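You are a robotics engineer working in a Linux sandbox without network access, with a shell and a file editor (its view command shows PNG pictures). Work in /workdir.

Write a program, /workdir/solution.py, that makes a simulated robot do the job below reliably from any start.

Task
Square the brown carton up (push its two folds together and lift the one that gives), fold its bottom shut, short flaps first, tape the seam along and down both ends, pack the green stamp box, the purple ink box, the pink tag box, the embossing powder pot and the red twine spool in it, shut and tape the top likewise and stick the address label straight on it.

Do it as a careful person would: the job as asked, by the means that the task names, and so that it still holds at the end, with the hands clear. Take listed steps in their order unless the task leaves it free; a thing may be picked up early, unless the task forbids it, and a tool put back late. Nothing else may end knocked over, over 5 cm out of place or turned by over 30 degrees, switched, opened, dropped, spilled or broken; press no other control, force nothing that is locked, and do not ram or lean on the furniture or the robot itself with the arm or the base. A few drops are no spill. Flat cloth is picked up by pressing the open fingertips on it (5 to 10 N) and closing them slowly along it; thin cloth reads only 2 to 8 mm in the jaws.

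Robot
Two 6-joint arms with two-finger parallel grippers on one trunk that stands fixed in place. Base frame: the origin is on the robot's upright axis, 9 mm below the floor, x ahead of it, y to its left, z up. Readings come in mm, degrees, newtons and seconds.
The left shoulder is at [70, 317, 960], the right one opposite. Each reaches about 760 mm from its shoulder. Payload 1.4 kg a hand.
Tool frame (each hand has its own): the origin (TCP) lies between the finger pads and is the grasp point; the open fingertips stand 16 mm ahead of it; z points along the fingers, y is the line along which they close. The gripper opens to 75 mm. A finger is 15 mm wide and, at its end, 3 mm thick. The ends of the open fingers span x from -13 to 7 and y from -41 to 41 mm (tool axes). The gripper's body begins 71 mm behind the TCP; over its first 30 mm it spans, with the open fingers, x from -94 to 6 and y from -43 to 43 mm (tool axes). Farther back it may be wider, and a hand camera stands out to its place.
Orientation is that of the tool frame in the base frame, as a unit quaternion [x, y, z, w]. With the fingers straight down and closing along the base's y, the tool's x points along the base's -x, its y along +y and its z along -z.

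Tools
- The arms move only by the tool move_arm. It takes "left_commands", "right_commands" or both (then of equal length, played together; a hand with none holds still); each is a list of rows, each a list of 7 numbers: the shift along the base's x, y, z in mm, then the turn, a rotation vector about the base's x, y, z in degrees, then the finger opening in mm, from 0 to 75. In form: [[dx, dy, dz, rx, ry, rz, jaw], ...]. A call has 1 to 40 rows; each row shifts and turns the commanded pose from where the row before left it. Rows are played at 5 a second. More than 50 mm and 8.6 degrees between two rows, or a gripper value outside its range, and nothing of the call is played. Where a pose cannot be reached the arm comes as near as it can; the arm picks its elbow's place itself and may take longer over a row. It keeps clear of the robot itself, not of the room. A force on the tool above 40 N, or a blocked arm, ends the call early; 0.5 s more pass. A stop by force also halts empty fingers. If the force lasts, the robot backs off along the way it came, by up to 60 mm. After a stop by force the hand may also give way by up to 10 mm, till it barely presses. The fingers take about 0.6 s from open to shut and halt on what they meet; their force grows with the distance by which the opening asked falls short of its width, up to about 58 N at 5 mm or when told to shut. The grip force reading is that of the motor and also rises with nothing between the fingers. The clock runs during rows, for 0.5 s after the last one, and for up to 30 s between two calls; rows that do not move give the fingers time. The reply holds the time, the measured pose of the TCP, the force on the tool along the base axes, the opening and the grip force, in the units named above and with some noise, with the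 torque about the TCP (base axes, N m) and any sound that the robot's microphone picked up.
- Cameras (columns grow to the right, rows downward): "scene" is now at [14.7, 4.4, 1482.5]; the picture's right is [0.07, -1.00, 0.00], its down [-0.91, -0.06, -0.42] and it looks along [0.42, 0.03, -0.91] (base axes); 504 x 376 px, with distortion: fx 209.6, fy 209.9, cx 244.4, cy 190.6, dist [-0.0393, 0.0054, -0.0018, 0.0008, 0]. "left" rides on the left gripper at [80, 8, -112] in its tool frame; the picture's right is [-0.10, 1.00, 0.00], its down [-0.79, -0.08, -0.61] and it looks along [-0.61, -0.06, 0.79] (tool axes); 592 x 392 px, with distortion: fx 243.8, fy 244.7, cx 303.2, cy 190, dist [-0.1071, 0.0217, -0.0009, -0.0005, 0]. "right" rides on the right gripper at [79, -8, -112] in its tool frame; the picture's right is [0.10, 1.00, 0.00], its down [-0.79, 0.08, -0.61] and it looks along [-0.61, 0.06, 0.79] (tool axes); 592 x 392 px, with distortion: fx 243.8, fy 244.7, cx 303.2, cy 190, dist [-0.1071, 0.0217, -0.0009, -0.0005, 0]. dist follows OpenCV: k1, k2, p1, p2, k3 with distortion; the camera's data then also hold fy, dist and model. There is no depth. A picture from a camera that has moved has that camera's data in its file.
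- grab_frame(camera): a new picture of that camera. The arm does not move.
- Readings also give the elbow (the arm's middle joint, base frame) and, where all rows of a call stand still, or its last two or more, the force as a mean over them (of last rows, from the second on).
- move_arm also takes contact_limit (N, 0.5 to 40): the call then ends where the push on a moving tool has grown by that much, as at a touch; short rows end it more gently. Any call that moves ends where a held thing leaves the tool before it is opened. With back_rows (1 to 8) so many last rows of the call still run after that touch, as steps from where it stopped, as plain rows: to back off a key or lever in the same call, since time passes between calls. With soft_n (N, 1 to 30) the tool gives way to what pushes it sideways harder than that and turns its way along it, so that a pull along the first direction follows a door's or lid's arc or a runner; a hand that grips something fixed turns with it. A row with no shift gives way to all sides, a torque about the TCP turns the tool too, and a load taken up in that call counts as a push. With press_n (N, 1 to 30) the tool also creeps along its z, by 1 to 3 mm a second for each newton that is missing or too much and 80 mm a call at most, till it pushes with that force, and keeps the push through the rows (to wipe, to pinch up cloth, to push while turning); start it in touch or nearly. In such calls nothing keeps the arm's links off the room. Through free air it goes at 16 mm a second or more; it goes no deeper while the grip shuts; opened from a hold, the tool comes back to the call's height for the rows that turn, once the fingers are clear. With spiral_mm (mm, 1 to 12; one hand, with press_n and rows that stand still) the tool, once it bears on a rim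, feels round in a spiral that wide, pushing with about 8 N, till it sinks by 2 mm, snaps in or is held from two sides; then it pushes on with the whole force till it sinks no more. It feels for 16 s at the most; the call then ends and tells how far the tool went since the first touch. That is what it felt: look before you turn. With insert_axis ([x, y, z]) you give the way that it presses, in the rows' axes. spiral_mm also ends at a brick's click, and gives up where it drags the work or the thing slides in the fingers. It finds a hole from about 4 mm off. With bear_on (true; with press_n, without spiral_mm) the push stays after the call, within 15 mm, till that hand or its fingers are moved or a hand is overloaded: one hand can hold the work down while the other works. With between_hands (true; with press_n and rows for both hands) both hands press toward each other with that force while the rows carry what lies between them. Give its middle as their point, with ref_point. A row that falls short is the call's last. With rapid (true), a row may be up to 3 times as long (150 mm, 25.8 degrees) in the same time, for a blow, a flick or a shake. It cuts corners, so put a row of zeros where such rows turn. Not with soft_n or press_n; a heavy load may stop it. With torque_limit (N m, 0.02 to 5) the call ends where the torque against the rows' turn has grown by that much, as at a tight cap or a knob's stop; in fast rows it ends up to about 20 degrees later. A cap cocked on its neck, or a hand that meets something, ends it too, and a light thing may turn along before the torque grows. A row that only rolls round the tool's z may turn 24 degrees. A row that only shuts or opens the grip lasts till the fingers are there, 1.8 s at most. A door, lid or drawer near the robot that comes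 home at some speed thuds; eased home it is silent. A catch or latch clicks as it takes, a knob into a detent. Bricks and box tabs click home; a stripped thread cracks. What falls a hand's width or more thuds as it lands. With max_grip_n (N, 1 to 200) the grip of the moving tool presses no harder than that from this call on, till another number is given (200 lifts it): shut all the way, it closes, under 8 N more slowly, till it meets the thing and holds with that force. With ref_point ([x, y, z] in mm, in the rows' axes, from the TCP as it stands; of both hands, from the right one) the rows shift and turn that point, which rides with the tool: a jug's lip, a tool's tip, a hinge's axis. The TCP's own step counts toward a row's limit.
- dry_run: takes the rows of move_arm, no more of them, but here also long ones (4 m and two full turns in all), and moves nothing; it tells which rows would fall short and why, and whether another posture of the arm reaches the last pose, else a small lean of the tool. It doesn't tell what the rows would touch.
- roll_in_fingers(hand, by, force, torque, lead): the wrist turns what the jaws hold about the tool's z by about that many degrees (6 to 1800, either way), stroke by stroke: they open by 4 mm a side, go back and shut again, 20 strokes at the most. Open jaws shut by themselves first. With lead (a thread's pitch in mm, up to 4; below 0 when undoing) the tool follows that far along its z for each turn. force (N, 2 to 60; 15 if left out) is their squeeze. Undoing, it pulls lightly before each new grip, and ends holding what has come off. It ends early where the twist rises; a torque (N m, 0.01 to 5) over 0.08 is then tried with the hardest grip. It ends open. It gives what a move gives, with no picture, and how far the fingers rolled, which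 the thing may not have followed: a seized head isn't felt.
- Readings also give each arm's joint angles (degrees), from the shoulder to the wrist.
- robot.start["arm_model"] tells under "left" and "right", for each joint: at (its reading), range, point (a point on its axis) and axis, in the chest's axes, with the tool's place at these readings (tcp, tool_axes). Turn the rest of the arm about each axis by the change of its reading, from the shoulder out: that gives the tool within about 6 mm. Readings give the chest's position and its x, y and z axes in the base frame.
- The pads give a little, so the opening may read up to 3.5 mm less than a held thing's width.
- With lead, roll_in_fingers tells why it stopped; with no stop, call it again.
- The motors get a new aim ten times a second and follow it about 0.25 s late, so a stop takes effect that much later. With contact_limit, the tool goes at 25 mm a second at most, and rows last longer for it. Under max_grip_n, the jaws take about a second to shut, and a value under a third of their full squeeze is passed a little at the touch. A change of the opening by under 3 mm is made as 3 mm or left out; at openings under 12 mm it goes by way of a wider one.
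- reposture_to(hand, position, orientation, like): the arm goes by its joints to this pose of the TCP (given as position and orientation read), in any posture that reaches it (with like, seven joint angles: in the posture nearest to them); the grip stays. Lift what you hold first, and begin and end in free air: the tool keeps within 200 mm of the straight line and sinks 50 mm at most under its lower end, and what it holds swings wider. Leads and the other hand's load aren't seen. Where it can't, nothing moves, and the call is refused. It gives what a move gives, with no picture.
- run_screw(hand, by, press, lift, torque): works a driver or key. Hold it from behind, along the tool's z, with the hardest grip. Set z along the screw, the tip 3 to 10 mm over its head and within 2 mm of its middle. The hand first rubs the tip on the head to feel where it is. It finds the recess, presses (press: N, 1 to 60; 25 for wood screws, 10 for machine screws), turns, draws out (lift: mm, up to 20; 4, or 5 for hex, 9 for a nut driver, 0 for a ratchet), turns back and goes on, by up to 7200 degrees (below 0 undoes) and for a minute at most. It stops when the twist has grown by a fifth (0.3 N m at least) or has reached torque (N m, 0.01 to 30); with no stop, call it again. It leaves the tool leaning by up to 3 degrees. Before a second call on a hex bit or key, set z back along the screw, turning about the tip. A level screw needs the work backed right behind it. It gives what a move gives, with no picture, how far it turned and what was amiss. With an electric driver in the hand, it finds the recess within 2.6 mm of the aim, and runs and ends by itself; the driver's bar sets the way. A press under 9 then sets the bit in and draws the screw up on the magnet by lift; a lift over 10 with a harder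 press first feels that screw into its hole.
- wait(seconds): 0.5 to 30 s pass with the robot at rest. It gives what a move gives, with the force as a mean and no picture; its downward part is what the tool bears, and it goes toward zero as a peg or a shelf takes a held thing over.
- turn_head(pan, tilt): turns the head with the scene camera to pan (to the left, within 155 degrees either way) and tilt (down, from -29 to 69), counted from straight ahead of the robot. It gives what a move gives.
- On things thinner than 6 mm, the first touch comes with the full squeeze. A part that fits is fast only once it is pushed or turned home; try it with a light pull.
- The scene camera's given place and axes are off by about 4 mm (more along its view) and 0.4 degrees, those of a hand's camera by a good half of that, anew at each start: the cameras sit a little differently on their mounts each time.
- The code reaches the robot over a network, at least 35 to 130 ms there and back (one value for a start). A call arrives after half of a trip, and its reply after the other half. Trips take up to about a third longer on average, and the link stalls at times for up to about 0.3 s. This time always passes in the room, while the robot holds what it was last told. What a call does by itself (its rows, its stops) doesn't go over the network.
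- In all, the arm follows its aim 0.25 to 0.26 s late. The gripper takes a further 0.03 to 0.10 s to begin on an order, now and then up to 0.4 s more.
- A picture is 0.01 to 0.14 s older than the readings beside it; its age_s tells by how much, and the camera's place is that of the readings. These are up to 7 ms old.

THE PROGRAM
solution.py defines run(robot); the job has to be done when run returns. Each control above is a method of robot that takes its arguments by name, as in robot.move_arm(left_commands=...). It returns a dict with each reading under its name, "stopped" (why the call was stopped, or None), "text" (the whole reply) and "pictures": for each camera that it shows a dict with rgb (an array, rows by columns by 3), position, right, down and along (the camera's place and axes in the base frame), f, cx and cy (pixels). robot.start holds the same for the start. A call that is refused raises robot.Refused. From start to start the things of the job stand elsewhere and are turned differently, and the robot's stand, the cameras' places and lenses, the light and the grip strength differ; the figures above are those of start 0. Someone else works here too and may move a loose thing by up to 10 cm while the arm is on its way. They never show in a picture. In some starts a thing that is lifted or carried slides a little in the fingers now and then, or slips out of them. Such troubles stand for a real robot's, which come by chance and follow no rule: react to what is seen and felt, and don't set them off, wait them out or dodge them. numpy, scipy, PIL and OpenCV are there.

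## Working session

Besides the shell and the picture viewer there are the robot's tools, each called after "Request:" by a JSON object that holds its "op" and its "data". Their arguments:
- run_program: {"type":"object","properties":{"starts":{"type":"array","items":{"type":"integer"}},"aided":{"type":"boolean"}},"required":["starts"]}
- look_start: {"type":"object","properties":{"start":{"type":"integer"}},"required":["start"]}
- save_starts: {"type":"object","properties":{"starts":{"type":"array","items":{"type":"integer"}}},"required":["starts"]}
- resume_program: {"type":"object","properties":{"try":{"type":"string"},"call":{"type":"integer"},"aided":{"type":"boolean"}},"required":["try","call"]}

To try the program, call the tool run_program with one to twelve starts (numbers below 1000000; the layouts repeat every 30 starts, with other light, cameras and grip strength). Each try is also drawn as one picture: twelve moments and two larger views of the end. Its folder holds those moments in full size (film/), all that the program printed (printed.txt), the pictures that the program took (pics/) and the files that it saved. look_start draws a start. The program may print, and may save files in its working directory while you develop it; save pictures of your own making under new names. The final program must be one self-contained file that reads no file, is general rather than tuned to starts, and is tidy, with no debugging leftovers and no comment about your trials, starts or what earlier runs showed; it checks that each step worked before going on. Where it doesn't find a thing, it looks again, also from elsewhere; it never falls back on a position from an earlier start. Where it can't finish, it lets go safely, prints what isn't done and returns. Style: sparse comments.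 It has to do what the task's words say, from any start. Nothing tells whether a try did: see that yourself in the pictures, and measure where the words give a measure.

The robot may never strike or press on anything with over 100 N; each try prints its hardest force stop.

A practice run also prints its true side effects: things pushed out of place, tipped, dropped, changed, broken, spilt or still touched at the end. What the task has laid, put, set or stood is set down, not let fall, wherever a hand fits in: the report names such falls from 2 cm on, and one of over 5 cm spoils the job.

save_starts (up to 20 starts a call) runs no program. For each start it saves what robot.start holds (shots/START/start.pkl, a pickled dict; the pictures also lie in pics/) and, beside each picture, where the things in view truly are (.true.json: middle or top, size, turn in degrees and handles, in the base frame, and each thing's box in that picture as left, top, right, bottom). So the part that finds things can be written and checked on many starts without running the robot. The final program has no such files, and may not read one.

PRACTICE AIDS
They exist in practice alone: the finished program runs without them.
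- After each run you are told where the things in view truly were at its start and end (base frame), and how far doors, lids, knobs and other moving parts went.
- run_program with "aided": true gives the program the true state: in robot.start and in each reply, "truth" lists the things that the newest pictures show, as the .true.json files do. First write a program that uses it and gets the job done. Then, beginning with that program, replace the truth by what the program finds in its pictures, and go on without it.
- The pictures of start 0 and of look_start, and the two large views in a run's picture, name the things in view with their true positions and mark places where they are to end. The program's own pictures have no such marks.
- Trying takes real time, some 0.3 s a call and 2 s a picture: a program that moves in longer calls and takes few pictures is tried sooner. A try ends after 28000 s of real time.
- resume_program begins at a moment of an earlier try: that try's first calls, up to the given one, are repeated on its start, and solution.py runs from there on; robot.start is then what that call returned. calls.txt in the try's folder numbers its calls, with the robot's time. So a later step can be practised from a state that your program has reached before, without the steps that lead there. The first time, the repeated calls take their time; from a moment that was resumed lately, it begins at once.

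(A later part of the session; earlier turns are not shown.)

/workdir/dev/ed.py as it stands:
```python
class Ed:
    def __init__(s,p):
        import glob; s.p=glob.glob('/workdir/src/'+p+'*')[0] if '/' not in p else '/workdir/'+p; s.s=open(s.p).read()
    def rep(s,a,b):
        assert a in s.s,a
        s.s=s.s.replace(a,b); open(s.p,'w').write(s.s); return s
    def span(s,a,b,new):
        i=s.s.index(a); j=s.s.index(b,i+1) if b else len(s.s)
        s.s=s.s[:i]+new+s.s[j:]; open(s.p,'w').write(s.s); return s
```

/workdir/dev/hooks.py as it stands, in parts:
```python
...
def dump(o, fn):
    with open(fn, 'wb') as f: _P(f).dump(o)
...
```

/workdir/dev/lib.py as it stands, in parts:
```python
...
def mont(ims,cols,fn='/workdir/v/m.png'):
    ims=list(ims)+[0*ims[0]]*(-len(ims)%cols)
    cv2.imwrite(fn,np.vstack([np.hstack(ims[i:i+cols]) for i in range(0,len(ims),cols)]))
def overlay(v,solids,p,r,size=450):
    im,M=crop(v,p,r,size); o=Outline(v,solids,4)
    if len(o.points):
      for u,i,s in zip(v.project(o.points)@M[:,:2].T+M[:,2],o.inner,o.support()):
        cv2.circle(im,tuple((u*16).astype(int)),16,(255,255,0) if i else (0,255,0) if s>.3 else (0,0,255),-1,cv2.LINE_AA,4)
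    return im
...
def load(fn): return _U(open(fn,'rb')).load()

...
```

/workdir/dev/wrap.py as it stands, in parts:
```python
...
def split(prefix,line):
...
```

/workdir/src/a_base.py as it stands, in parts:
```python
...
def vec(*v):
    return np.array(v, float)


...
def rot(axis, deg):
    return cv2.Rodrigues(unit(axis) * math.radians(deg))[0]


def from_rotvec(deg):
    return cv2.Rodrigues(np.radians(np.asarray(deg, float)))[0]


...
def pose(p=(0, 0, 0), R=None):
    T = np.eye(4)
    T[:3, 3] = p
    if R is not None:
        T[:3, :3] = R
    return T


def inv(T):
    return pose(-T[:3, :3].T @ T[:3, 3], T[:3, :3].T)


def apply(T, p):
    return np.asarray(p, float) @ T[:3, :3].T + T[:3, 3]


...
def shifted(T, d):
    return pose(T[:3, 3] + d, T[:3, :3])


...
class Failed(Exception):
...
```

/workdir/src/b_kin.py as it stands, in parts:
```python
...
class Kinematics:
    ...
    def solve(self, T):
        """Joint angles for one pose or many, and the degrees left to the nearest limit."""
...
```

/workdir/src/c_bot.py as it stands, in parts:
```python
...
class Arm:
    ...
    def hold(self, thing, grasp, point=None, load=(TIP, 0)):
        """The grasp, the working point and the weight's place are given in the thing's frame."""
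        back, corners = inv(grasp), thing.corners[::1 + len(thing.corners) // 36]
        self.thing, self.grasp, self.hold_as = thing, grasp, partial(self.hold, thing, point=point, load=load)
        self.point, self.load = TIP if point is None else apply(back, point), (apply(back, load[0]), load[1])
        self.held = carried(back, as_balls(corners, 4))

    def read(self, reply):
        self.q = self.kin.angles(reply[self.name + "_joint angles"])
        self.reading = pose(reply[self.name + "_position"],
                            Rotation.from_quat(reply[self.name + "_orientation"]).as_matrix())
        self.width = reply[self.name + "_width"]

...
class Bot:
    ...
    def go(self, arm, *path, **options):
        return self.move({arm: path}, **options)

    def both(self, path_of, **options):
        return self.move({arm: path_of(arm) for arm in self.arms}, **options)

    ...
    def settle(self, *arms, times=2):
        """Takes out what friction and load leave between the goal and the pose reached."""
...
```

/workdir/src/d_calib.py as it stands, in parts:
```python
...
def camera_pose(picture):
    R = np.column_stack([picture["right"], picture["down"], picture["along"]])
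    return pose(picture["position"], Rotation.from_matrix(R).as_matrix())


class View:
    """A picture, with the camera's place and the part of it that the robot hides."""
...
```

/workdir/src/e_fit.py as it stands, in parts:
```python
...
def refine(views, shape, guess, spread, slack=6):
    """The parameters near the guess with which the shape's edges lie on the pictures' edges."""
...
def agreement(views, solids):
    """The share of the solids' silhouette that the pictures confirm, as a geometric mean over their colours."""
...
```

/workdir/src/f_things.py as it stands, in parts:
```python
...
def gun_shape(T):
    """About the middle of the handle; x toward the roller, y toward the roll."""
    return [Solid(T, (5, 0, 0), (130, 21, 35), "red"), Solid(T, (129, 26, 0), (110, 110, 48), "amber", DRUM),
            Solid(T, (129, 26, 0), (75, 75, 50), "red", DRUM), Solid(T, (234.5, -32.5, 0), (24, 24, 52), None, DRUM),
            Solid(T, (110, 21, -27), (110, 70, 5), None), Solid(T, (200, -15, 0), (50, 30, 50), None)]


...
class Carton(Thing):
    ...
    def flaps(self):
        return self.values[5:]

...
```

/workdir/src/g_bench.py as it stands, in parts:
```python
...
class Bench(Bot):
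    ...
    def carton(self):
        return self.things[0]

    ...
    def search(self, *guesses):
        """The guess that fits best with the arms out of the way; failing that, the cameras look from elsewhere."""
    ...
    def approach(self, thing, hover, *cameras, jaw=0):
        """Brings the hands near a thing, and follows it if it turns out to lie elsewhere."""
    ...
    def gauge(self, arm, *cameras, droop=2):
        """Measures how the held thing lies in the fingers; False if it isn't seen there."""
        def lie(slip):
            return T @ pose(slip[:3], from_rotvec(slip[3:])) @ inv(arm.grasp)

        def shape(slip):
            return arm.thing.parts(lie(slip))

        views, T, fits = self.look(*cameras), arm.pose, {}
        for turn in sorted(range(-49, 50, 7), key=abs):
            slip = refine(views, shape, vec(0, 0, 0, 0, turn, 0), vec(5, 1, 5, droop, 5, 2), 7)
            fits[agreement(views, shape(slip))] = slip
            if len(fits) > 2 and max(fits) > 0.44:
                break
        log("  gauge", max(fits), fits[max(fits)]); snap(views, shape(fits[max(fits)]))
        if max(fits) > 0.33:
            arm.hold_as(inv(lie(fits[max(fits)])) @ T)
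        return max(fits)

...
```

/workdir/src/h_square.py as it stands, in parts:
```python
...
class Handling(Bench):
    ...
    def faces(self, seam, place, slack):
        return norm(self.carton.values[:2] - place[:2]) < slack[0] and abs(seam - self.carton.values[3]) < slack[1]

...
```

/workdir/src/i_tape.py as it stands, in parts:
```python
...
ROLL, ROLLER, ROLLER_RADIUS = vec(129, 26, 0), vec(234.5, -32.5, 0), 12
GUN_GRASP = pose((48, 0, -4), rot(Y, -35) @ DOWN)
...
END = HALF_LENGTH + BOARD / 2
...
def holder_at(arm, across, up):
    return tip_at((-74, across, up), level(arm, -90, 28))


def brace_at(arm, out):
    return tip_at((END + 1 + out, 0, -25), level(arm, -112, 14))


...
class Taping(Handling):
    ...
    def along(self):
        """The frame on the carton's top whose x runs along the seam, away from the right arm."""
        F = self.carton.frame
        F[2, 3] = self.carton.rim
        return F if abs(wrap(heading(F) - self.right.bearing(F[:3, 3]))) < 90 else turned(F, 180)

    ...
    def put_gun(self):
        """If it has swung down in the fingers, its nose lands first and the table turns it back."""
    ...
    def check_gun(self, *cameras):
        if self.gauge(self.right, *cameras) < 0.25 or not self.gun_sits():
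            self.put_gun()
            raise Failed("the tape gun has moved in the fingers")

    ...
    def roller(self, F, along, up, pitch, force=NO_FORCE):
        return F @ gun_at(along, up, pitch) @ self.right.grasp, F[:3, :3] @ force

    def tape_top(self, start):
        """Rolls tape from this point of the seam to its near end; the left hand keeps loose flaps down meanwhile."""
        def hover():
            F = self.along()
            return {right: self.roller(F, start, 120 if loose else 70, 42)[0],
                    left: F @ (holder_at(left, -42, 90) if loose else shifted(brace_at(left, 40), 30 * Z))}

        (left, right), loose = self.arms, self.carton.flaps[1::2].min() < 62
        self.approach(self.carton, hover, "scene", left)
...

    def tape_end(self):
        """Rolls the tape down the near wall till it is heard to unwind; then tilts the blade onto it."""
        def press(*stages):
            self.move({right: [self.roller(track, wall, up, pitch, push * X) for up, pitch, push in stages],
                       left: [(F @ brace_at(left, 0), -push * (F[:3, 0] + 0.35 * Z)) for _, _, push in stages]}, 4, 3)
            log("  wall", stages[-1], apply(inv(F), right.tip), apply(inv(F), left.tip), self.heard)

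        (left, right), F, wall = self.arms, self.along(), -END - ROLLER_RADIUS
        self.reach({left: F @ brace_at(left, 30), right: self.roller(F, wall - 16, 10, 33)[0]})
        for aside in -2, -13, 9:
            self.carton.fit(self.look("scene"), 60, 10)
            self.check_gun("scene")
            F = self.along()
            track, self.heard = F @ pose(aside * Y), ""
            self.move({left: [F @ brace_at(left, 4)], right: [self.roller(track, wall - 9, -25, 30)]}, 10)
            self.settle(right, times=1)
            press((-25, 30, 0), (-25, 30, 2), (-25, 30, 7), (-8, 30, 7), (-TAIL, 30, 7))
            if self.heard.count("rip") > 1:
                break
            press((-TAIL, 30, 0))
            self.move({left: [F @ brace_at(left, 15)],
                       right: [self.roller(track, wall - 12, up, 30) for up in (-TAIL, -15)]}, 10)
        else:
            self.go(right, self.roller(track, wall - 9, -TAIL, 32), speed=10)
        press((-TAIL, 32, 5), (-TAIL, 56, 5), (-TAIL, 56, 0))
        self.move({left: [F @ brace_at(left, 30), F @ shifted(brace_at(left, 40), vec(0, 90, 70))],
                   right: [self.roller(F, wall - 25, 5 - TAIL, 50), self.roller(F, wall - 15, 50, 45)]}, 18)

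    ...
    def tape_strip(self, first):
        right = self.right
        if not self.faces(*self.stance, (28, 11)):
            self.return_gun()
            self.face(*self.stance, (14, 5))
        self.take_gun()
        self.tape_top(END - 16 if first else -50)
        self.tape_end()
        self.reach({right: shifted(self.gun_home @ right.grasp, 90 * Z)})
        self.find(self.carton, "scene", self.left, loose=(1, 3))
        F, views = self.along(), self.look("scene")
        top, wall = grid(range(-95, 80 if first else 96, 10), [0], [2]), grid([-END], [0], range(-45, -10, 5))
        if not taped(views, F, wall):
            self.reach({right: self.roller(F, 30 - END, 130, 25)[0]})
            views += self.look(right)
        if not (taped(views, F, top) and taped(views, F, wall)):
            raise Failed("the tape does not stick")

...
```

```bash
cd /workdir && sed -n 41,70p dev/lib.py | cut -c1-200; cat > dev/t60.py <<'E'
exec(open('/workdir/dev/lib.py').read())
log=lambda *a: print(*a); snap=lambda *a: None
job=load('runs/088_start156/state8.pkl')[0]
def pic(n):
    f=glob.glob(f'runs/087_start156/pics/{n}_*.png')[0]; d=json.load(open(f[:-3]+'json')); d['rgb']=cv2.imread(f)[...,::-1].copy(); return f.split('_')[-1][:-4],d
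def setarm(n):
    name,d=pic(n); a=getattr(job,name); a.reading=camera_pose(d)@inv(a.camera); a.q=a.told.solve(a.reading)[0]
R=job.right; R.hold(job.gun,GUN_GRASP,ROLLER,(vec(105,10,0),4)); R.width=21; ims=[]
setarm(480)
for ns in (476,477),(481,482):
    setarm(ns[1]); views=[View(job,*pic(n)) for n in ns]; T=R.pose
    shape=lambda s: gun_shape(T@pose(s[:3],from_rotvec(s[3:]))@inv(R.grasp))
    print('nominal',agreement(views,gun_shape(T@inv(GUN_GRASP))))
    for turn in 0,-7,7:
        s=refine(views,shape,vec(0,0,0,0,turn,0),vec(5,1,5,2,5,2),7); print(turn,s,round(agreement(views,shape(s)),2))
    job.look=lambda *c: views; job.gauge(R)
    for g in GUN_GRASP,R.grasp:
        G=T@inv(g); ims+=[overlay(v,gun_shape(G),apply(G,(100,0,0) if v.arm is None else (60,0,0)),170 if v.arm is None else 110,400) for v in views]
mont(ims,4)
E
OMP_NUM_THREADS=1 python3 dev/t60.py
```

```text
    b=bot[0]; p=pickle.load(open(f,'rb')); v=View(b,'scene',p); v.pose=p['C']; v.eye=v.pose[:3,3]
    v.balls=np.vstack([a.kin.balls(a.kin.solve(p['hands'][a.name])[0],20) for a in b.arms])
    v.truth={t['name'].replace('brown carton ',''):t for t in p['truth']}
    return v
def layout(n):
    T=truth_of(n)
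    if n in S047: T=dict({t['name']:t for d in pickle.load(open(f'/workdir/runs/047_start{n}/cal.pkl','rb'))[1] for t in d['truth']},**T)
    zt=[t['foot_top_z'][0]-6*k.endswith(('box','pot','spool')) for k,t in T.items() if 'foot_top_z' in t and k!='address label'][0]; L={'table':zt}
    P={'':(0,0),' back bottom flap':(150,-88.5),' left bottom flap':(-30,-85),' back wall':(150,0),' left wall':(-30,0),' back top flap':(150,88.5),' left top flap':(-30,85),' front bottom flap':(0,-8
    a,b=np.array([(complex(*p)-75,complex(*T['brown carton'+k]['centre'][:2])) for k,p in P.items() if 'brown carton'+k in T]).T
    r=((b-b.mean())*(a-a.mean()).conj()).sum(); r/=abs(r); c=b.mean()-r*a.mean(); L['flat']=vec(c.real,c.imag,zt,np.angle(r,deg=True))
    if 'red tape gun' in T: g=T['red tape gun']; L['gun']=vec(*g['handles'][0],g['yaw'])
    if 'order goods board' in T: t=T['order goods board']; L['tray']=vec(*t['centre'][:2],zt,t['yaw'])
    if 'address label' in T: t=T['address label']; L['label']=vec(*t['centre'],t['yaw']+90)
    for k,t in T.items():
        if k.endswith(('box','pot','spool')): L[k]=vec(*t['centre'][:2],t['foot_top_z'][0],t['yaw'])
    return L
class _U(pickle.Unpickler):
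    def persistent_load(s, name): return globals().get(name)
def load(fn): return _U(open(fn,'rb')).load()

def survey_of(n):
    fs=sorted(glob.glob(f'/workdir/runs/*_start{n}/survey.pkl'))
    vs=load(fs[-1])
    for v in vs: v.arm=v.rgb.shape[1]!=504
    return vs
nominal 0.6411265342227862
0 [-2.  -0.8  1.4  0.4 -0.4 -0. ] 0.65
-7 [-1.5 -0.7 -0.2  1.1 -1.5 -0.8] 0.68
7 [-4.2 -0.5  0.   0.5  3.2  0.2] 0.62
  gauge 0.6802673998833062 [-1.5 -0.7 -0.2  1.1 -1.5 -0.8]
nominal 0.41094087423730763
0 [-0.7 -0.3  2.4  0.2 -0.1 -0.3] 0.51
-7 [ 4.  -0.1 -0.2 -0.8 -5.4  0.6] 0.44
7 [ 0.1 -0.4  2.3  0.1  0.7 -0.2] 0.48
  gauge 0.507329543648207 [-0.7 -0.3  2.4  0.2 -0.1 -0.3]
```

View /workdir/v/m.png

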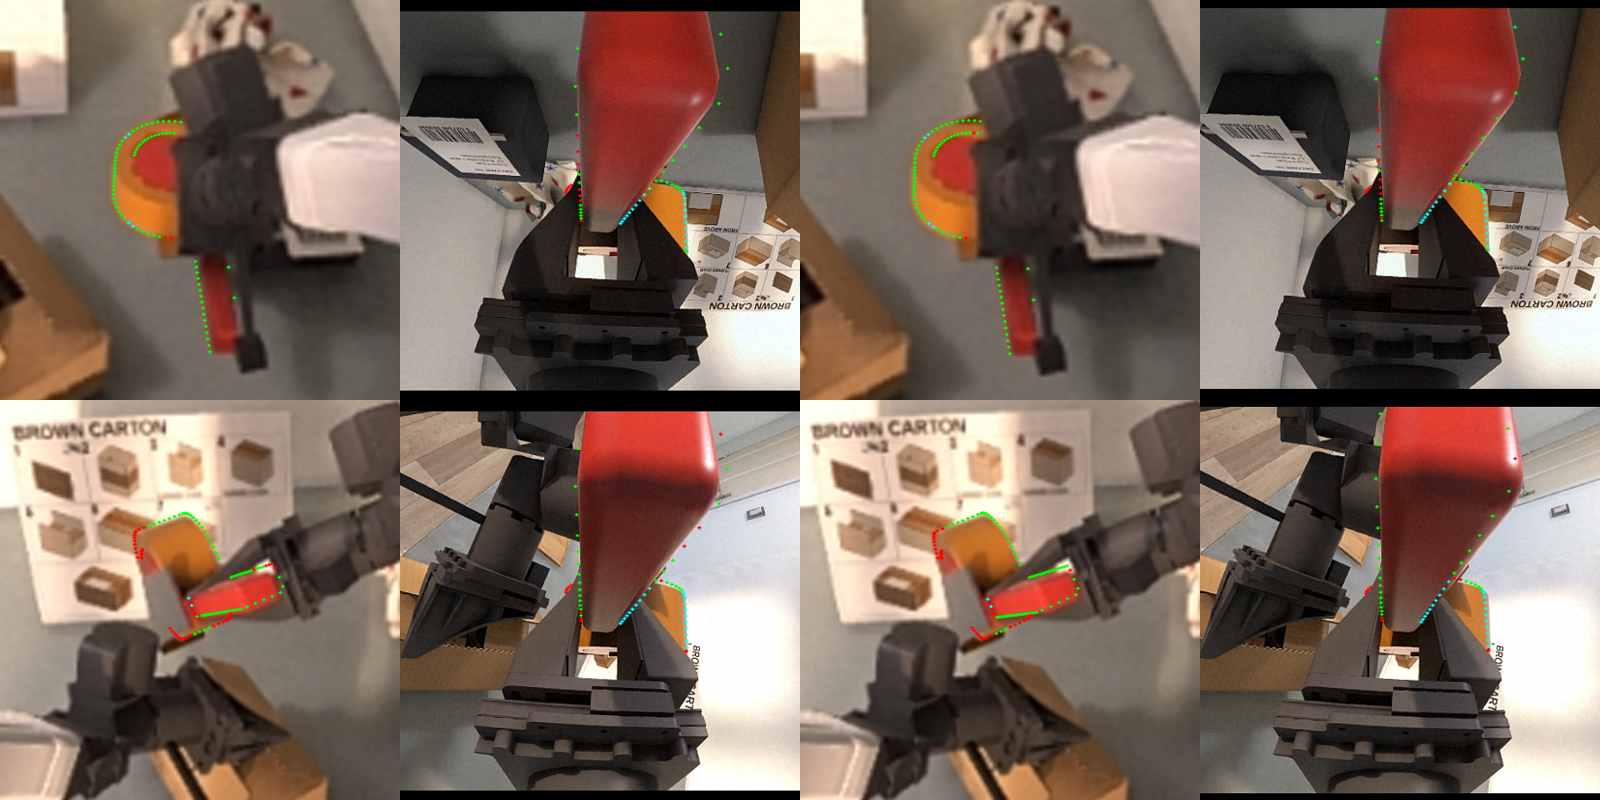

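```bash
cd /workdir; python3 - <<'E'
import glob,re,collections
C=collections.Counter(); E=collections.Counter()
for f in sorted(glob.glob('runs/0[6-9]*/log.txt')):
    H={}
    for l in open(f):
        w=l.split()
        if len(w)<3: continue
        m=re.search(r"'heard': '([^']*)'",l)
        if m: H[int(w[0])]=m[1]
        if w[2]=='tack':
            C[H.get(int(w[0]))]+=1
            if 'rip' not in H.get(int(w[0]),''): print(f,l[:60])
        if w[2]=='end': E[H.get(int(w[0]))]+=1
print(C);print(E)
E
cat > dev/t61.py <<'E'
exec(open('/workdir/dev/lib.py').read())
fs=sorted(glob.glob('runs/08[58]_*/g*.pkl')+glob.glob('runs/076_*/g*.pkl'))[int(sys.argv[1])::2]; out=[]
for f in fs:
    solids,views=load(f)
    if len(solids)<3: continue
    G=solids[0].pose@pose(-5*X); T=G@GUN_GRASP; res={}
    for err in 0,-10,10:
        grasp=GUN_GRASP@pose(R=rot(Y,err)); lie=lambda s: T@pose(s[:3],from_rotvec(s[3:]))@inv(grasp); shape=lambda s: gun_shape(lie(s)); r=[]
        for turn in (0,-7,7)+((14*np.sign(err),) if err else ()):
            s=refine(views,shape,vec(0,0,0,0,turn,0),vec(5,1,5,2,5,2),7); r.append((turn,s[4],agreement(views,shape(s)),apply(inv(G)@lie(s),ROLLER)[2]))
        res[err]=np.array(r)
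    out.append((f,len(views),G[2,2],res))
pickle.dump(out,open(f'dev/cache/g{sys.argv[1]}.pkl','wb'))
E
export OMP_NUM_THREADS=1; time (python3 dev/t61.py 0 & python3 dev/t61.py 1; wait)
```

```text
runs/066_start42/log.txt 528 t1052   tack [-148.8 -11.2 -64.6] rip, rip, rip, snap, r
runs/066_start42/log.txt 567 t1129   tack [-178.6 -67.8 -104.8] 

runs/066_start42/log.txt 611 t1201   tack [-42.2 6.9 43.5] 

runs/066_start42/log.txt 624 t1221   tack [-128.8 1.9 -29.7] 

runs/085_start137/log.txt 544 t1054   tack [-76.4 -5.6 6.3] rip, rip, rip, snap, ripsn
runs/088_start157/log.txt 501 t926   tack [74.1 -9.1 8.5] rip, ripsnap

Counter({'rip, rip': 212, 'rip': 68, None: 6})
Counter({'rip': 131, 'rip, rip, rip, rip': 110, 'rip, rip, rip': 36, None: 7, 'rip, rip': 1, 'snap': 1})
real	0m48.887s
user	1m34.852s
sys	0m0.507s
```

```bash
cd /workdir && sed -n '/^49[6-9] /,/^54[0-9] /p' runs/088_start157/log.txt | cut -c1-130 | sed -E 's/ t[0-9]+ +/ /' | head -32; cat > dev/t62.py <<'E'
import pickle,numpy as np
np.set_printoptions(precision=1,suppress=True,linewidth=200)
D=pickle.load(open('dev/cache/g0.pkl','rb'))+pickle.load(open('dev/cache/g1.pkl','rb'))
for name,sel in ('flat',lambda d:abs(d[2])>.7),('top',lambda d:abs(d[2])<=.7 and d[1]==2),('wall',lambda d:d[1]==1):
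    S=[d for d in D if sel(d)]; print(name,len(S),'score',np.percentile([d[3][0][0,2] for d in S],(0,10,50))*100)
    for pen in 0,.005,.01,.015,.02:
        print('  pen',pen,*[(err,np.percentile([abs(r[(r[:,2]-pen*np.minimum(abs(r[:,1]),10)).argmax(),3]) for d in S for r in [d[3][err]]],(50,90,100))) for err in (0,-10,10)])
E
python3 dev/t62.py | sed 's/array//g'
```

```text
497 gauge 0.51 [-1 0.2 2 -1.2 0.9 1.6]
498 holder [-73.3 -39.5 8.1]
501 tack [74.1 -9.1 8.5] rip, ripsnap
503 end [-91.2 -10.1 10 ]
506 fit carton ok 0.49 [431.8 165 745.9 43.5 -0.1 88.9 89.2 88.9 89.4] d [-7.3 6.3 1.4 0.2] BT=51 FT=47 LT=87 RT=87
507 gauge 0.61 [1.1 -0.2 -1.5 0.6 -0.9 -1 ]
510 !! {'heard': 'rip, rip, rip, snap, rip'}
510 wall (-58, 30, 7) [-120.6 -0.3 -57 ] [111.9 -2.2 -34.9] rip, rip, rip, snap, rip
511 wall (-58, 56, 0) [-134.1 13.6 -54 ] [123.2 -4 -33.7] rip, rip, rip, snap, rip
512 !! {'heard': 'snap'}
515 fit carton ok 0.75 [462.9 189 742.5 48.6 -0.3 88 45.3 89 47.9] d [31.1 24 -3.4 5.1] BT=48 FB=89 FT=46 LT=86 RT=86
516 taped [1] [50.3 49.7 49.3 48.7 46.8 43 37.2]
516 taped [1] [-6.3 2.2 -5.7 -3.6 -3.2 -4.6 -7.8 -11 -11.1 -8.2 -9.5 -8.5 -2.3 -6.4 -2.8 -3.8 -1.3 0.2]
516 TROUBLE the tape does not stick
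516 laying 0 [471.8 -58.4 772.1] [0 0 17.6] 0
519 gauge 0.69 [0.2 -0.3 -1.1 0.1 -0.4 -0.1]
527 fit carton ok 0.81 [461 187.9 744.7 48.3 -0.3 86.9 46.3 88.7 47.5] d [-1.9 -1.1 2.2 -0.3] BT=48 FB=89 FT=46 LT=86 RT=86
530 clamp [1.8 76.6 -0.2] [-0.1 -80.9 3.3]
532 fit carton ok 0.82 [442.5 162 745 42.5 -0.2 86.4 46 88.6 47.7] d [2.5 2 -0.6 1.8] BT=48 FB=89 FT=46 LT=86 RT=86
535 fit tape gun ok 0.71 [473.6 -56 772.3 17.9] d [1.8 2.3 0.2 0.4] [([476.0, -58.0, 776.0], 17.0)]
542 gauge 0.71 [-2.6 0.1 -2.6 -0.1 0 0.1]
flat 164 score [59.  63.5 66.4]
  pen 0 (0, ([1.3, 4.2, 9.2])) (-10, ([1. , 2.8, 9.1])) (10, ([ 1.2,  5.5, 10.8]))
  pen 0.005 (0, ([1.1, 3.6, 8.6])) (-10, ([ 1.4,  4.2, 21.9])) (10, ([ 1.8,  6.6, 10.8]))
  pen 0.01 (0, ([0.9, 2.5, 5.8])) (-10, ([ 2.2, 20.1, 31.7])) (10, ([ 3. ,  7.7, 27.1]))
  pen 0.015 (0, ([0.8, 1.9, 5.8])) (-10, ([ 7.3, 21.7, 31.7])) (10, ([ 5.8, 29.4, 34. ]))
  pen 0.02 (0, ([0.7, 1.9, 5.8])) (-10, ([15.4, 24.1, 31.7])) (10, ([29. , 33.8, 40.4]))
top 81 score [29.9 48.4 55.5]
  pen 0 (0, ([1.8, 3.6, 8.2])) (-10, ([1.9, 3.9, 7.6])) (10, ([ 1.5,  3.3, 38.1]))
  pen 0.005 (0, ([1.7, 3.2, 4.5])) (-10, ([2.3, 4.1, 7.6])) (10, ([ 1.5,  3.3, 38.1]))
  pen 0.01 (0, ([1.6, 3. , 4.5])) (-10, ([ 2.4,  4.3, 10.4])) (10, ([ 1.6,  4. , 39.8]))
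  pen 0.015 (0, ([1.6, 3. , 4.5])) (-10, ([ 2.5,  5.4, 10.4])) (10, ([ 1.7, 10.2, 39.8]))
  pen 0.02 (0, ([1.5, 3. , 4.5])) (-10, ([ 3. ,  6.4, 27.5])) (10, ([ 2.4, 31.6, 44. ]))
wall 82 score [46.  47.7 50.6]
  pen 0 (0, ([0.9, 3.4, 6. ])) (-10, ([0.9, 2.4, 4.9])) (10, ([1.2, 4. , 5.4]))
  pen 0.005 (0, ([0.8, 2.7, 4. ])) (-10, ([1.1, 2.6, 4.9])) (10, ([1.6, 4.3, 6.5]))
  pen 0.01 (0, ([0.8, 2.3, 4. ])) (-10, ([ 1.5,  3.7, 10.3])) (10, ([1.8, 4.8, 7.6]))
  pen 0.015 (0, ([0.6, 2.1, 4. ])) (-10, ([ 1.8,  4.9, 10.3])) (10, ([ 2.2,  5.3, 10. ]))
  pen 0.02 (0, ([0.6, 1.8, 4. ])) (-10, ([ 2.2,  5.7, 10.3])) (10, ([ 2.5,  7.1, 28.3]))
```

```bash
cd /workdir && python3 - <<'E'
import glob,re,numpy as np
A={'tack1':[],'tack2':[],'end':[]}
for f in sorted(glob.glob('runs/0[7-9]*/log.txt')):
    for l in open(f):
        m=re.search(r' (tack|end) \[([^]]*)\]',l)
        if m:
            v=list(map(float,m[2].split())); A['end' if m[1]=='end' else 'tack1' if v[0]>0 else 'tack2'].append(v)
for k,v in A.items(): print(k,len(v),np.percentile(v,(0,5,50,95,100),axis=0).T.round(0).tolist())
E
python3 - <<'E'
exec(open('/workdir/dev/ed.py').read())
Ed('i_').span("    def tape_top(self, start):","    def tape_end(self):",'''    def tack(self, F, start):
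        """Rolls the tape's end onto the seam till it is heard to unwind; gives the roller's track, or None."""
        right = self.right
        for aside in 3, 15, -9:
            track, self.heard = F @ pose(aside * Y), ""
            self.go(right, self.roller(track, start, 36, 42), speed=18)
            self.settle(right, times=1)
            self.go(right, self.roller(track, start, ROLLER_RADIUS, 42, -4 * Z),
                    *[self.roller(track, u, ROLLER_RADIUS, 42, -11 * Z) for u in (start, start - 32)], speed=5)
            log("  tack", apply(inv(F), right.tip), self.heard)
            if "rip" in self.heard:
                return track
            self.go(right, *[self.roller(track, start - 22, up, 42) for up in (ROLLER_RADIUS, 36)], speed=8)

    def tape_top(self, first):
        """Rolls tape along the seam to its near end; for the first strip the left hand keeps the flaps down."""
        def hover():
            F = self.along()
            return {right: self.roller(F, start, 120 if first else 70, 42)[0],
                    left: F @ (holder_at(left, -42, 90) if first else shifted(brace_at(left, 40), 30 * Z))}

        (left, right), start = self.arms, END - 16 if first else -50
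        self.approach(self.carton, hover, "scene", left)
        self.check_gun("scene", right)
        if not self.faces(*self.stance, (28, 11)):
            raise Failed("the carton has moved")
        F = self.along()
        if first:
            self.go(left, F @ holder_at(left, -42, 60), (F @ holder_at(left, -42, 25), -3 * Z),
                    (F @ holder_at(left, -30, 3), -8 * Z), speed=9)
            log("  holder", apply(inv(F), left.tip))
        track = self.tack(F, start)
        if track is None:
            self.both(lambda arm: [hover()[arm]], speed=10)
            self.put_gun()
            raise Failed("the tape does not take on the seam")
        if first:
            self.go(left, *[F @ holder_at(left, *stage) for stage in ((-30, 8), (0, 20), (130, 40))], speed=25)
        self.go(right, *[self.roller(track, u, ROLLER_RADIUS, 38, -8 * Z) for u in (start - 45, 8 - END)], speed=8)
        log("  end", apply(inv(F), right.tip))
        self.go(right, *[self.roller(track, 8 - END, up, 38) for up in (ROLLER_RADIUS, 24)],
                self.roller(F, -END - 28, 18, 35), speed=10)
        self.carton.flaps[:] = 89

''').rep("self.tape_top(END - 16 if first else -50)","self.tape_top(first)")
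Ed('g_').rep("""Measures how the held thing lies in the fingers; False if it isn't seen there.""","""Measures how the held thing lies in the fingers; gives how well it is seen there.""").rep("fits[agreement(views, shape(slip))] = slip","fits[agreement(views, shape(slip)) - 0.005 * min(abs(slip[4]), 10)] = slip")
E
grep -h " gauge " runs/0[78]*/log.txt | awk '{print $4}' | sort -n | head -30 | tr '\n' ' '
```

```text
tack1 91 [[61.0, 63.0, 75.0, 80.0, 83.0], [-12.0, -9.0, -6.0, -2.0, 1.0], [5.0, 6.0, 9.0, 13.0, 14.0]]
tack2 76 [[-87.0, -81.0, -76.0, -73.0, -71.0], [-8.0, -7.0, -4.0, -1.0, 2.0], [6.0, 7.0, 10.0, 13.0, 14.0]]
end 167 [[-146.0, -102.0, -98.0, -95.0, -91.0], [-10.0, -6.0, -3.0, 0.0, 5.0], [-37.0, 6.0, 10.0, 14.0, 16.0]]
0.05 0.26 0.27 0.27 0.31 0.35 0.37 0.38 0.40 0.40 0.40 0.42 0.42 0.42 0.42 0.42 0.42 0.43 0.43 0.43 0.44 0.44 0.45 0.46 0.46 0.46 0.47 0.47 0.47 0.47 
```

```bash
cd /workdir && cat dev.sh && cat src/i_tape.py
```

```text
#!/bin/bash
# dev.sh UNTIL [run step] : builds a development solution.py; with run+step it embeds that state and prints the call to resume from
cd /workdir; R='""'
if [ -n "$2" ]; then R=$(python3 -c "
import base64,zlib;print(repr(base64.b64encode(zlib.compress(open('runs/$2/state$3.pkl','rb').read())).decode()))")
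OMP_NUM_THREADS=1 python3 -c "
exec(open('dev/lib.py').read()); print('resume at call',load('runs/$2/state$3.pkl')[1])"; fi
echo "RESUME=$R" > /tmp/res.py; ./build.py /tmp/res.py "UNTIL=$1" dev/hooks.py $EXTRA
# ---------------------------------------------------------------- taping

ROLL, ROLLER, ROLLER_RADIUS = vec(129, 26, 0), vec(234.5, -32.5, 0), 12
GUN_GRASP = pose((48, 0, -4), rot(Y, -35) @ DOWN)
GUN_GRIPS = [(GUN_GRASP, 21)]
GUN_GRIPS += [(pose(R=rot(X, roll)) @ pose((x, 0, 6), rot(Y, tilt) @ rot(Z, turn) @ DOWN), 35 if roll % 180 else 21)
              for roll, x, tilt, turn in grid((0, 90, 180, 270), (20, 42), (-35, -18, 0, 18, 35), (0, 180))]
GUN_GRIPS += [(pose(ROLL, rot(X, 90) @ rot(Y, tilt) @ rot(Z, turn) @ DOWN) @ pose(-30 * Z), 53)
              for tilt, turn in grid(range(0, 360, 20), (0, 180))]
GUN_CORNERS = tape_gun((0, 0, 0, 0)).corners
END = HALF_LENGTH + BOARD / 2
TAIL = 58


def gun_at(along, up, pitch):
    return tip_at((along, 0, up), rot(Y, pitch) @ rot(X, 90), ROLLER)


def holder_at(arm, across, up):
    return tip_at((-74, across, up), level(arm, -90, 28))


def brace_at(arm, out):
    return tip_at((END + 1 + out, 0, -25), level(arm, -112, 14))


def taped(views, F, seam):
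    """Whether a picture is more strongly coloured along the seam than on the bare card beside it."""
    points = apply(F, seam[:, None] + grid([0], (-12, 12, -48, 48), [0]))
    gain = np.array([lookup(view.colours.strength, view.project(points)) for view in views]) @ vec(1, 1, -1, -1) / 2
    seen = np.array([view.sees(points).all(1) for view in views])
    log("  taped", seen.mean(1), 100 * gain[-1] * seen[-1])
    return np.any(seen & (gain > 0.15), 0).sum() >= max(0.7 * seen.any(0).sum(), 3)


class Taping(Handling):
    gun_home, gun_rests = None, True

    def along(self):
        """The frame on the carton's top whose x runs along the seam, away from the right arm."""
        F = self.carton.frame
        F[2, 3] = self.carton.rim
        return F if abs(wrap(heading(F) - self.right.bearing(F[:3, 3]))) < 90 else turned(F, 180)

    def awkwardness(self, poses, jaw, wanted=6):
        q, margin = self.right.kin.solve(poses)
        room = self.right.room(q, self.obstacles(self.gun) + [self.top], jaw=jaw, bare=True)
        return lack(room, wanted) + 3 * lack(margin, 5)

    def near_home(self, steps):
        """Places for the gun at these steps from its home, and the price of each."""
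        places = self.gun_home @ frame(*(steps + (95, 0, 0, 0)).T) @ pose(-95 * X)
        crowding = lack(clearance(carried(places, as_balls(GUN_CORNERS)), self.obstacles(self.gun)), 10)
        return places, norm(steps / (20, 20, 1, 14)) ** 2 + steps.any(1) * crowding

    def choose_home(self):
        """Where the gun lies, or a little farther off if the handle is too near the robot for the working grasp."""
        self.gun_home = self.gun.frame
        if self.awkwardness(self.gun_home @ GUN_GRASP, 56, 2):
            places, cost = self.near_home(grid(range(0, 100, 4), range(-20, 21, 10), [0], range(-22, 23, 2)))
            self.gun_home = places[(cost + 4 * self.awkwardness(places @ GUN_GRASP, 56, 12)).argmin()]
            log("  shift gun", inv(self.gun.frame) @ self.gun_home)

    def plan_laying(self, grasp, width):
        """The price, the gun's pose and how it then lies: flat, or else on its roll for a new grip."""
        if self.awkwardness(self.gun_home @ grasp, width + 20, 0) < 10:
            return 0, self.gun_home, 0
        ways = [((roll / 7) ** 2, pose(R=rot(X, roll)), 0) for roll in (0, 15, -15, 25, -25, 35, -35, 45, -45)]
        (places, prices), plans = self.near_home(grid((0, 50, 100), (0, -40, 40), [0], range(-90, 91, 15))), []
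        for price, tilt, lie in ways + [(90, GUN_RESTS[1] @ pose(R=rot(X, -8)), 1)]:
            poses = places @ shifted(tilt, -(29 + apply(tilt, GUN_CORNERS)[:, 2].min()) * Z)
            cost = price + prices + self.awkwardness(poses @ grasp, width + 20, 9)
            plans.append((cost.min(), poses[cost.argmin()], lie))
        return min(plans, key=lambda plan: plan[0])

    def choose_grip(self):
        if self.gun_home is None or self.gun_rests and norm((self.gun.frame - self.gun_home)[:2, 3]) > 20:
            self.choose_home()
        body, costs = self.gun.frame @ GUN_RESTS[self.gun.lie], []
        for grasp, width in GUN_GRIPS:
            jaw = min(width + 35, 75)
            cost = self.awkwardness(body @ grasp, jaw, 6 if costs else 2)
            if not costs and not cost:
                return grasp, width
            if cost < 300:
                hand = self.right.kin.balls(self.right.kin.solve(body @ grasp)[0], jaw)
                cost += lack(clearance(hand, self.gun.solids), -5)
                cost += self.plan_laying(grasp, width)[0] + (grasp[0, 3] < 30) * 5
            costs.append(cost if cost < 300 else cost + 1000)
        log("  grip", np.argmin(costs), min(costs))
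        if min(costs) > 300:
            raise Failed("the tape gun lies out of reach")
        return GUN_GRIPS[np.argmin(costs)]

    def lift_gun(self):
        def hover():
            self.gun_grip = grasp, width = self.choose_grip()
            right.jaw = min(width + 35, 75)
            return {right: shifted(gun.frame @ GUN_RESTS[gun.lie] @ grasp, 95 * Z)}

        right, gun = self.right, self.gun
        self.approach(gun, hover, "scene", right, jaw=None)
        (grasp, width), jaw = self.gun_grip, right.jaw
        T, self.gun_rests = gun.frame @ GUN_RESTS[gun.lie] @ grasp, False
        self.go(right, shifted(T, 50 * Z), speed=20)
        self.settle(right, times=1)
        if not (self.go(right, T, speed=10) and -6 < self.grip(right, 0, max_grip_n=200) - width < 4):
            self.grip(right, jaw)
            self.go(right, shifted(T, 95 * Z), speed=16)
            gun.lost = True
            raise Failed("the tape gun cannot be gripped")
        gun.lay(0)
        right.hold(gun, grasp, ROLLER, (vec(105, 10, 0), 4))
        self.go(right, T, shifted(T, 110 * Z), speed=16)
        self.gauge(right, "scene", right)

    def put_gun(self):
        """If it has swung down in the fingers, its nose lands first and the table turns it back."""
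        def plan():
            swung = norm(turn_between(right.grasp, grasp)) > 12
            held = pose(right.grasp[:3, 3], grasp[:3, :3]) if swung else right.grasp
            return place @ held, swung * place[:3, :3] @ (8, 0, 40)

        right, gun, (grasp, width) = self.right, self.gun, self.gun_grip
        _, place, lie = self.plan_laying(grasp, width)
        log("  laying", _, place[:3, 3], to_rotvec(place[:3, :3]), lie)
        T, extra = plan()
        self.reach({right: shifted(T, 90 * Z + extra * (4, 4, 1.2))})
        self.gauge(right, "scene", right)
        T, extra = plan()
        self.go(right, shifted(T, 18 * Z + extra), speed=7 if extra.any() else 18)
        self.go(right, shifted(T, -3 * Z), speed=5)
        gun.values = vec(*place[:2, 3], self.gun_home[2, 3], heading(place))
        right.release()
        gun.lay(lie)
        gun.lost = extra.any() or norm(turn_between(place, self.gun_home)) + norm((place - self.gun_home)[:2, 3]) > 1
        self.gun_rests = not gun.lost
        self.go(right, T)
        self.grip(right, min(width + 30, 75))
        self.go(right, shifted(T, -70 * T[:3, 2] * (abs(T[2, 1]) > 0.3)), speed=12)
        self.go(right, shifted(right.goal, 110 * Z), speed=22)

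    def take_gun(self):
        """A gun that has fallen, swung in the fingers or lies too near the robot is first laid right."""
        for _ in range(5):
            if not self.right.thing:
                self.lift_gun()
            if self.gun_sits():
                return
            self.put_gun()
        raise Failed("the tape gun cannot be held for taping")

    def gun_sits(self):
        grasp = self.right.grasp
        return norm(turn_between(grasp, GUN_GRASP)) < 12 and norm((grasp - GUN_GRASP)[:3, 3]) < 18

    def check_gun(self, *cameras):
        if self.gauge(self.right, *cameras) < 0.25 or not self.gun_sits():
            self.put_gun()
            raise Failed("the tape gun has moved in the fingers")

    def return_gun(self):
        for _ in range(5):
            if self.gun_rests:
                return
            if not self.right.thing:
                self.lift_gun()
            self.put_gun()
        raise Failed("the tape gun cannot be put back")

    def roller(self, F, along, up, pitch, force=NO_FORCE):
        return F @ gun_at(along, up, pitch) @ self.right.grasp, F[:3, :3] @ force

    def tack(self, F, start):
        """Rolls the tape's end onto the seam till it is heard to unwind; gives the roller's track, or None."""
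        right = self.right
        for aside in 3, 15, -9:
            track, self.heard = F @ pose(aside * Y), ""
            self.go(right, self.roller(track, start, 36, 42), speed=18)
            self.settle(right, times=1)
            self.go(right, self.roller(track, start, ROLLER_RADIUS, 42, -4 * Z),
                    *[self.roller(track, u, ROLLER_RADIUS, 42, -11 * Z) for u in (start, start - 32)], speed=5)
            log("  tack", apply(inv(F), right.tip), self.heard)
            if "rip" in self.heard:
                return track
            self.go(right, *[self.roller(track, start - 22, up, 42) for up in (ROLLER_RADIUS, 36)], speed=8)

    def tape_top(self, first):
        """Rolls tape along the seam to its near end; for the first strip the left hand keeps the flaps down."""
        def hover():
            F = self.along()
            return {right: self.roller(F, start, 120 if first else 70, 42)[0],
                    left: F @ (holder_at(left, -42, 90) if first else shifted(brace_at(left, 40), 30 * Z))}

        (left, right), start = self.arms, END - 16 if first else -50
        self.approach(self.carton, hover, "scene", left)
        self.check_gun("scene", right)
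        if not self.faces(*self.stance, (28, 11)):
            raise Failed("the carton has moved")
        F = self.along()
        if first:
            self.go(left, F @ holder_at(left, -42, 60), (F @ holder_at(left, -42, 25), -3 * Z),
                    (F @ holder_at(left, -30, 3), -8 * Z), speed=9)
            log("  holder", apply(inv(F), left.tip))
        track = self.tack(F, start)
        if track is None:
            self.both(lambda arm: [hover()[arm]], speed=10)
            self.put_gun()
            raise Failed("the tape does not take on the seam")
        if first:
            self.go(left, *[F @ holder_at(left, *stage) for stage in ((-30, 8), (0, 20), (130, 40))], speed=25)
        self.go(right, *[self.roller(track, u, ROLLER_RADIUS, 38, -8 * Z) for u in (start - 45, 8 - END)], speed=8)
        log("  end", apply(inv(F), right.tip))
        self.go(right, *[self.roller(track, 8 - END, up, 38) for up in (ROLLER_RADIUS, 24)],
                self.roller(F, -END - 28, 18, 35), speed=10)
        self.carton.flaps[:] = 89

    def tape_end(self):
        """Rolls the tape down the near wall till it is heard to unwind; then tilts the blade onto it."""
        def press(*stages):
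            self.move({right: [self.roller(track, wall, up, pitch, push * X) for up, pitch, push in stages],
                       left: [(F @ brace_at(left, 0), -push * (F[:3, 0] + 0.35 * Z)) for _, _, push in stages]}, 4, 3)
            log("  wall", stages[-1], apply(inv(F), right.tip), apply(inv(F), left.tip), self.heard)

        (left, right), F, wall = self.arms, self.along(), -END - ROLLER_RADIUS
        self.reach({left: F @ brace_at(left, 30), right: self.roller(F, wall - 16, 10, 33)[0]})
        for aside in -2, -13, 9:
            self.carton.fit(self.look("scene"), 60, 10)
            self.check_gun("scene")
            F = self.along()
            track, self.heard = F @ pose(aside * Y), ""
            self.move({left: [F @ brace_at(left, 4)], right: [self.roller(track, wall - 9, -25, 30)]}, 10)
            self.settle(right, times=1)
            press((-25, 30, 0), (-25, 30, 2), (-25, 30, 7), (-8, 30, 7), (-TAIL, 30, 7))
            if self.heard.count("rip") > 1:
                break
            press((-TAIL, 30, 0))
            self.move({left: [F @ brace_at(left, 15)],
                       right: [self.roller(track, wall - 12, up, 30) for up in (-TAIL, -15)]}, 10)
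        else:
            self.go(right, self.roller(track, wall - 9, -TAIL, 32), speed=10)
        press((-TAIL, 32, 5), (-TAIL, 56, 5), (-TAIL, 56, 0))
        self.move({left: [F @ brace_at(left, 30), F @ shifted(brace_at(left, 40), vec(0, 90, 70))],
                   right: [self.roller(F, wall - 25, 5 - TAIL, 50), self.roller(F, wall - 15, 50, 45)]}, 18)

    def tape(self):
        """Two strips overlap on the seam; each ends down one wall, so the carton is turned round between them."""
        (left, right), carton = self.arms, self.carton
        poses = [(right, gun_at(*at) @ GUN_GRASP)
                 for at in ((92, 36, 42), (-140, 10, 33), (-136, -TAIL, 30), (-125, -TAIL, 56))]
        poses += [(left, T) for T in (holder_at(left, -42, 3), brace_at(left, 5))]
        place = self.best_place(poses, right.bearing(self.station[:3, 3]) - 9)
        for first in True, False:
            yaw = carton.values[3]
            self.stance = yaw + wrap(heading(place) - yaw, 180) - 180 * (not first), place[:3, 3]
            self.face(*self.stance, (14, 5))
            self.insist(self.tape_strip, first)
            self.insist(self.return_gun)

    def tape_strip(self, first):
        right = self.right
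        if not self.faces(*self.stance, (28, 11)):
            self.return_gun()
            self.face(*self.stance, (14, 5))
        self.take_gun()
        self.tape_top(first)
        self.tape_end()
        self.reach({right: shifted(self.gun_home @ right.grasp, 90 * Z)})
        self.find(self.carton, "scene", self.left, loose=(1, 3))
        F, views = self.along(), self.look("scene")
        top, wall = grid(range(-95, 80 if first else 96, 10), [0], [2]), grid([-END], [0], range(-45, -10, 5))
        if not taped(views, F, wall):
            self.reach({right: self.roller(F, 30 - END, 130, 25)[0]})
            views += self.look(right)
        if not (taped(views, F, top) and taped(views, F, wall)):
            raise Failed("the tape does not stick")

    def turn_over(self):
        self.insist(self.lay_down)
        self.insist(self.set_upright)

    def lay_down(self):
        self.face_robot()
        if not self.roll((-42, 130), HALF_WIDTH + BOARD / 2, HALF_HEIGHT + FLAP, lying=True, bottom_shut=True):
            raise Failed("the carton does not tip onto its side")

    def set_upright(self):
        if not self.roll((-35, 83), HALF_HEIGHT + 4, HALF_WIDTH + BOARD / 2, lying=False, bottom_shut=True):
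            raise Failed("the carton does not tip onto its bottom")
```

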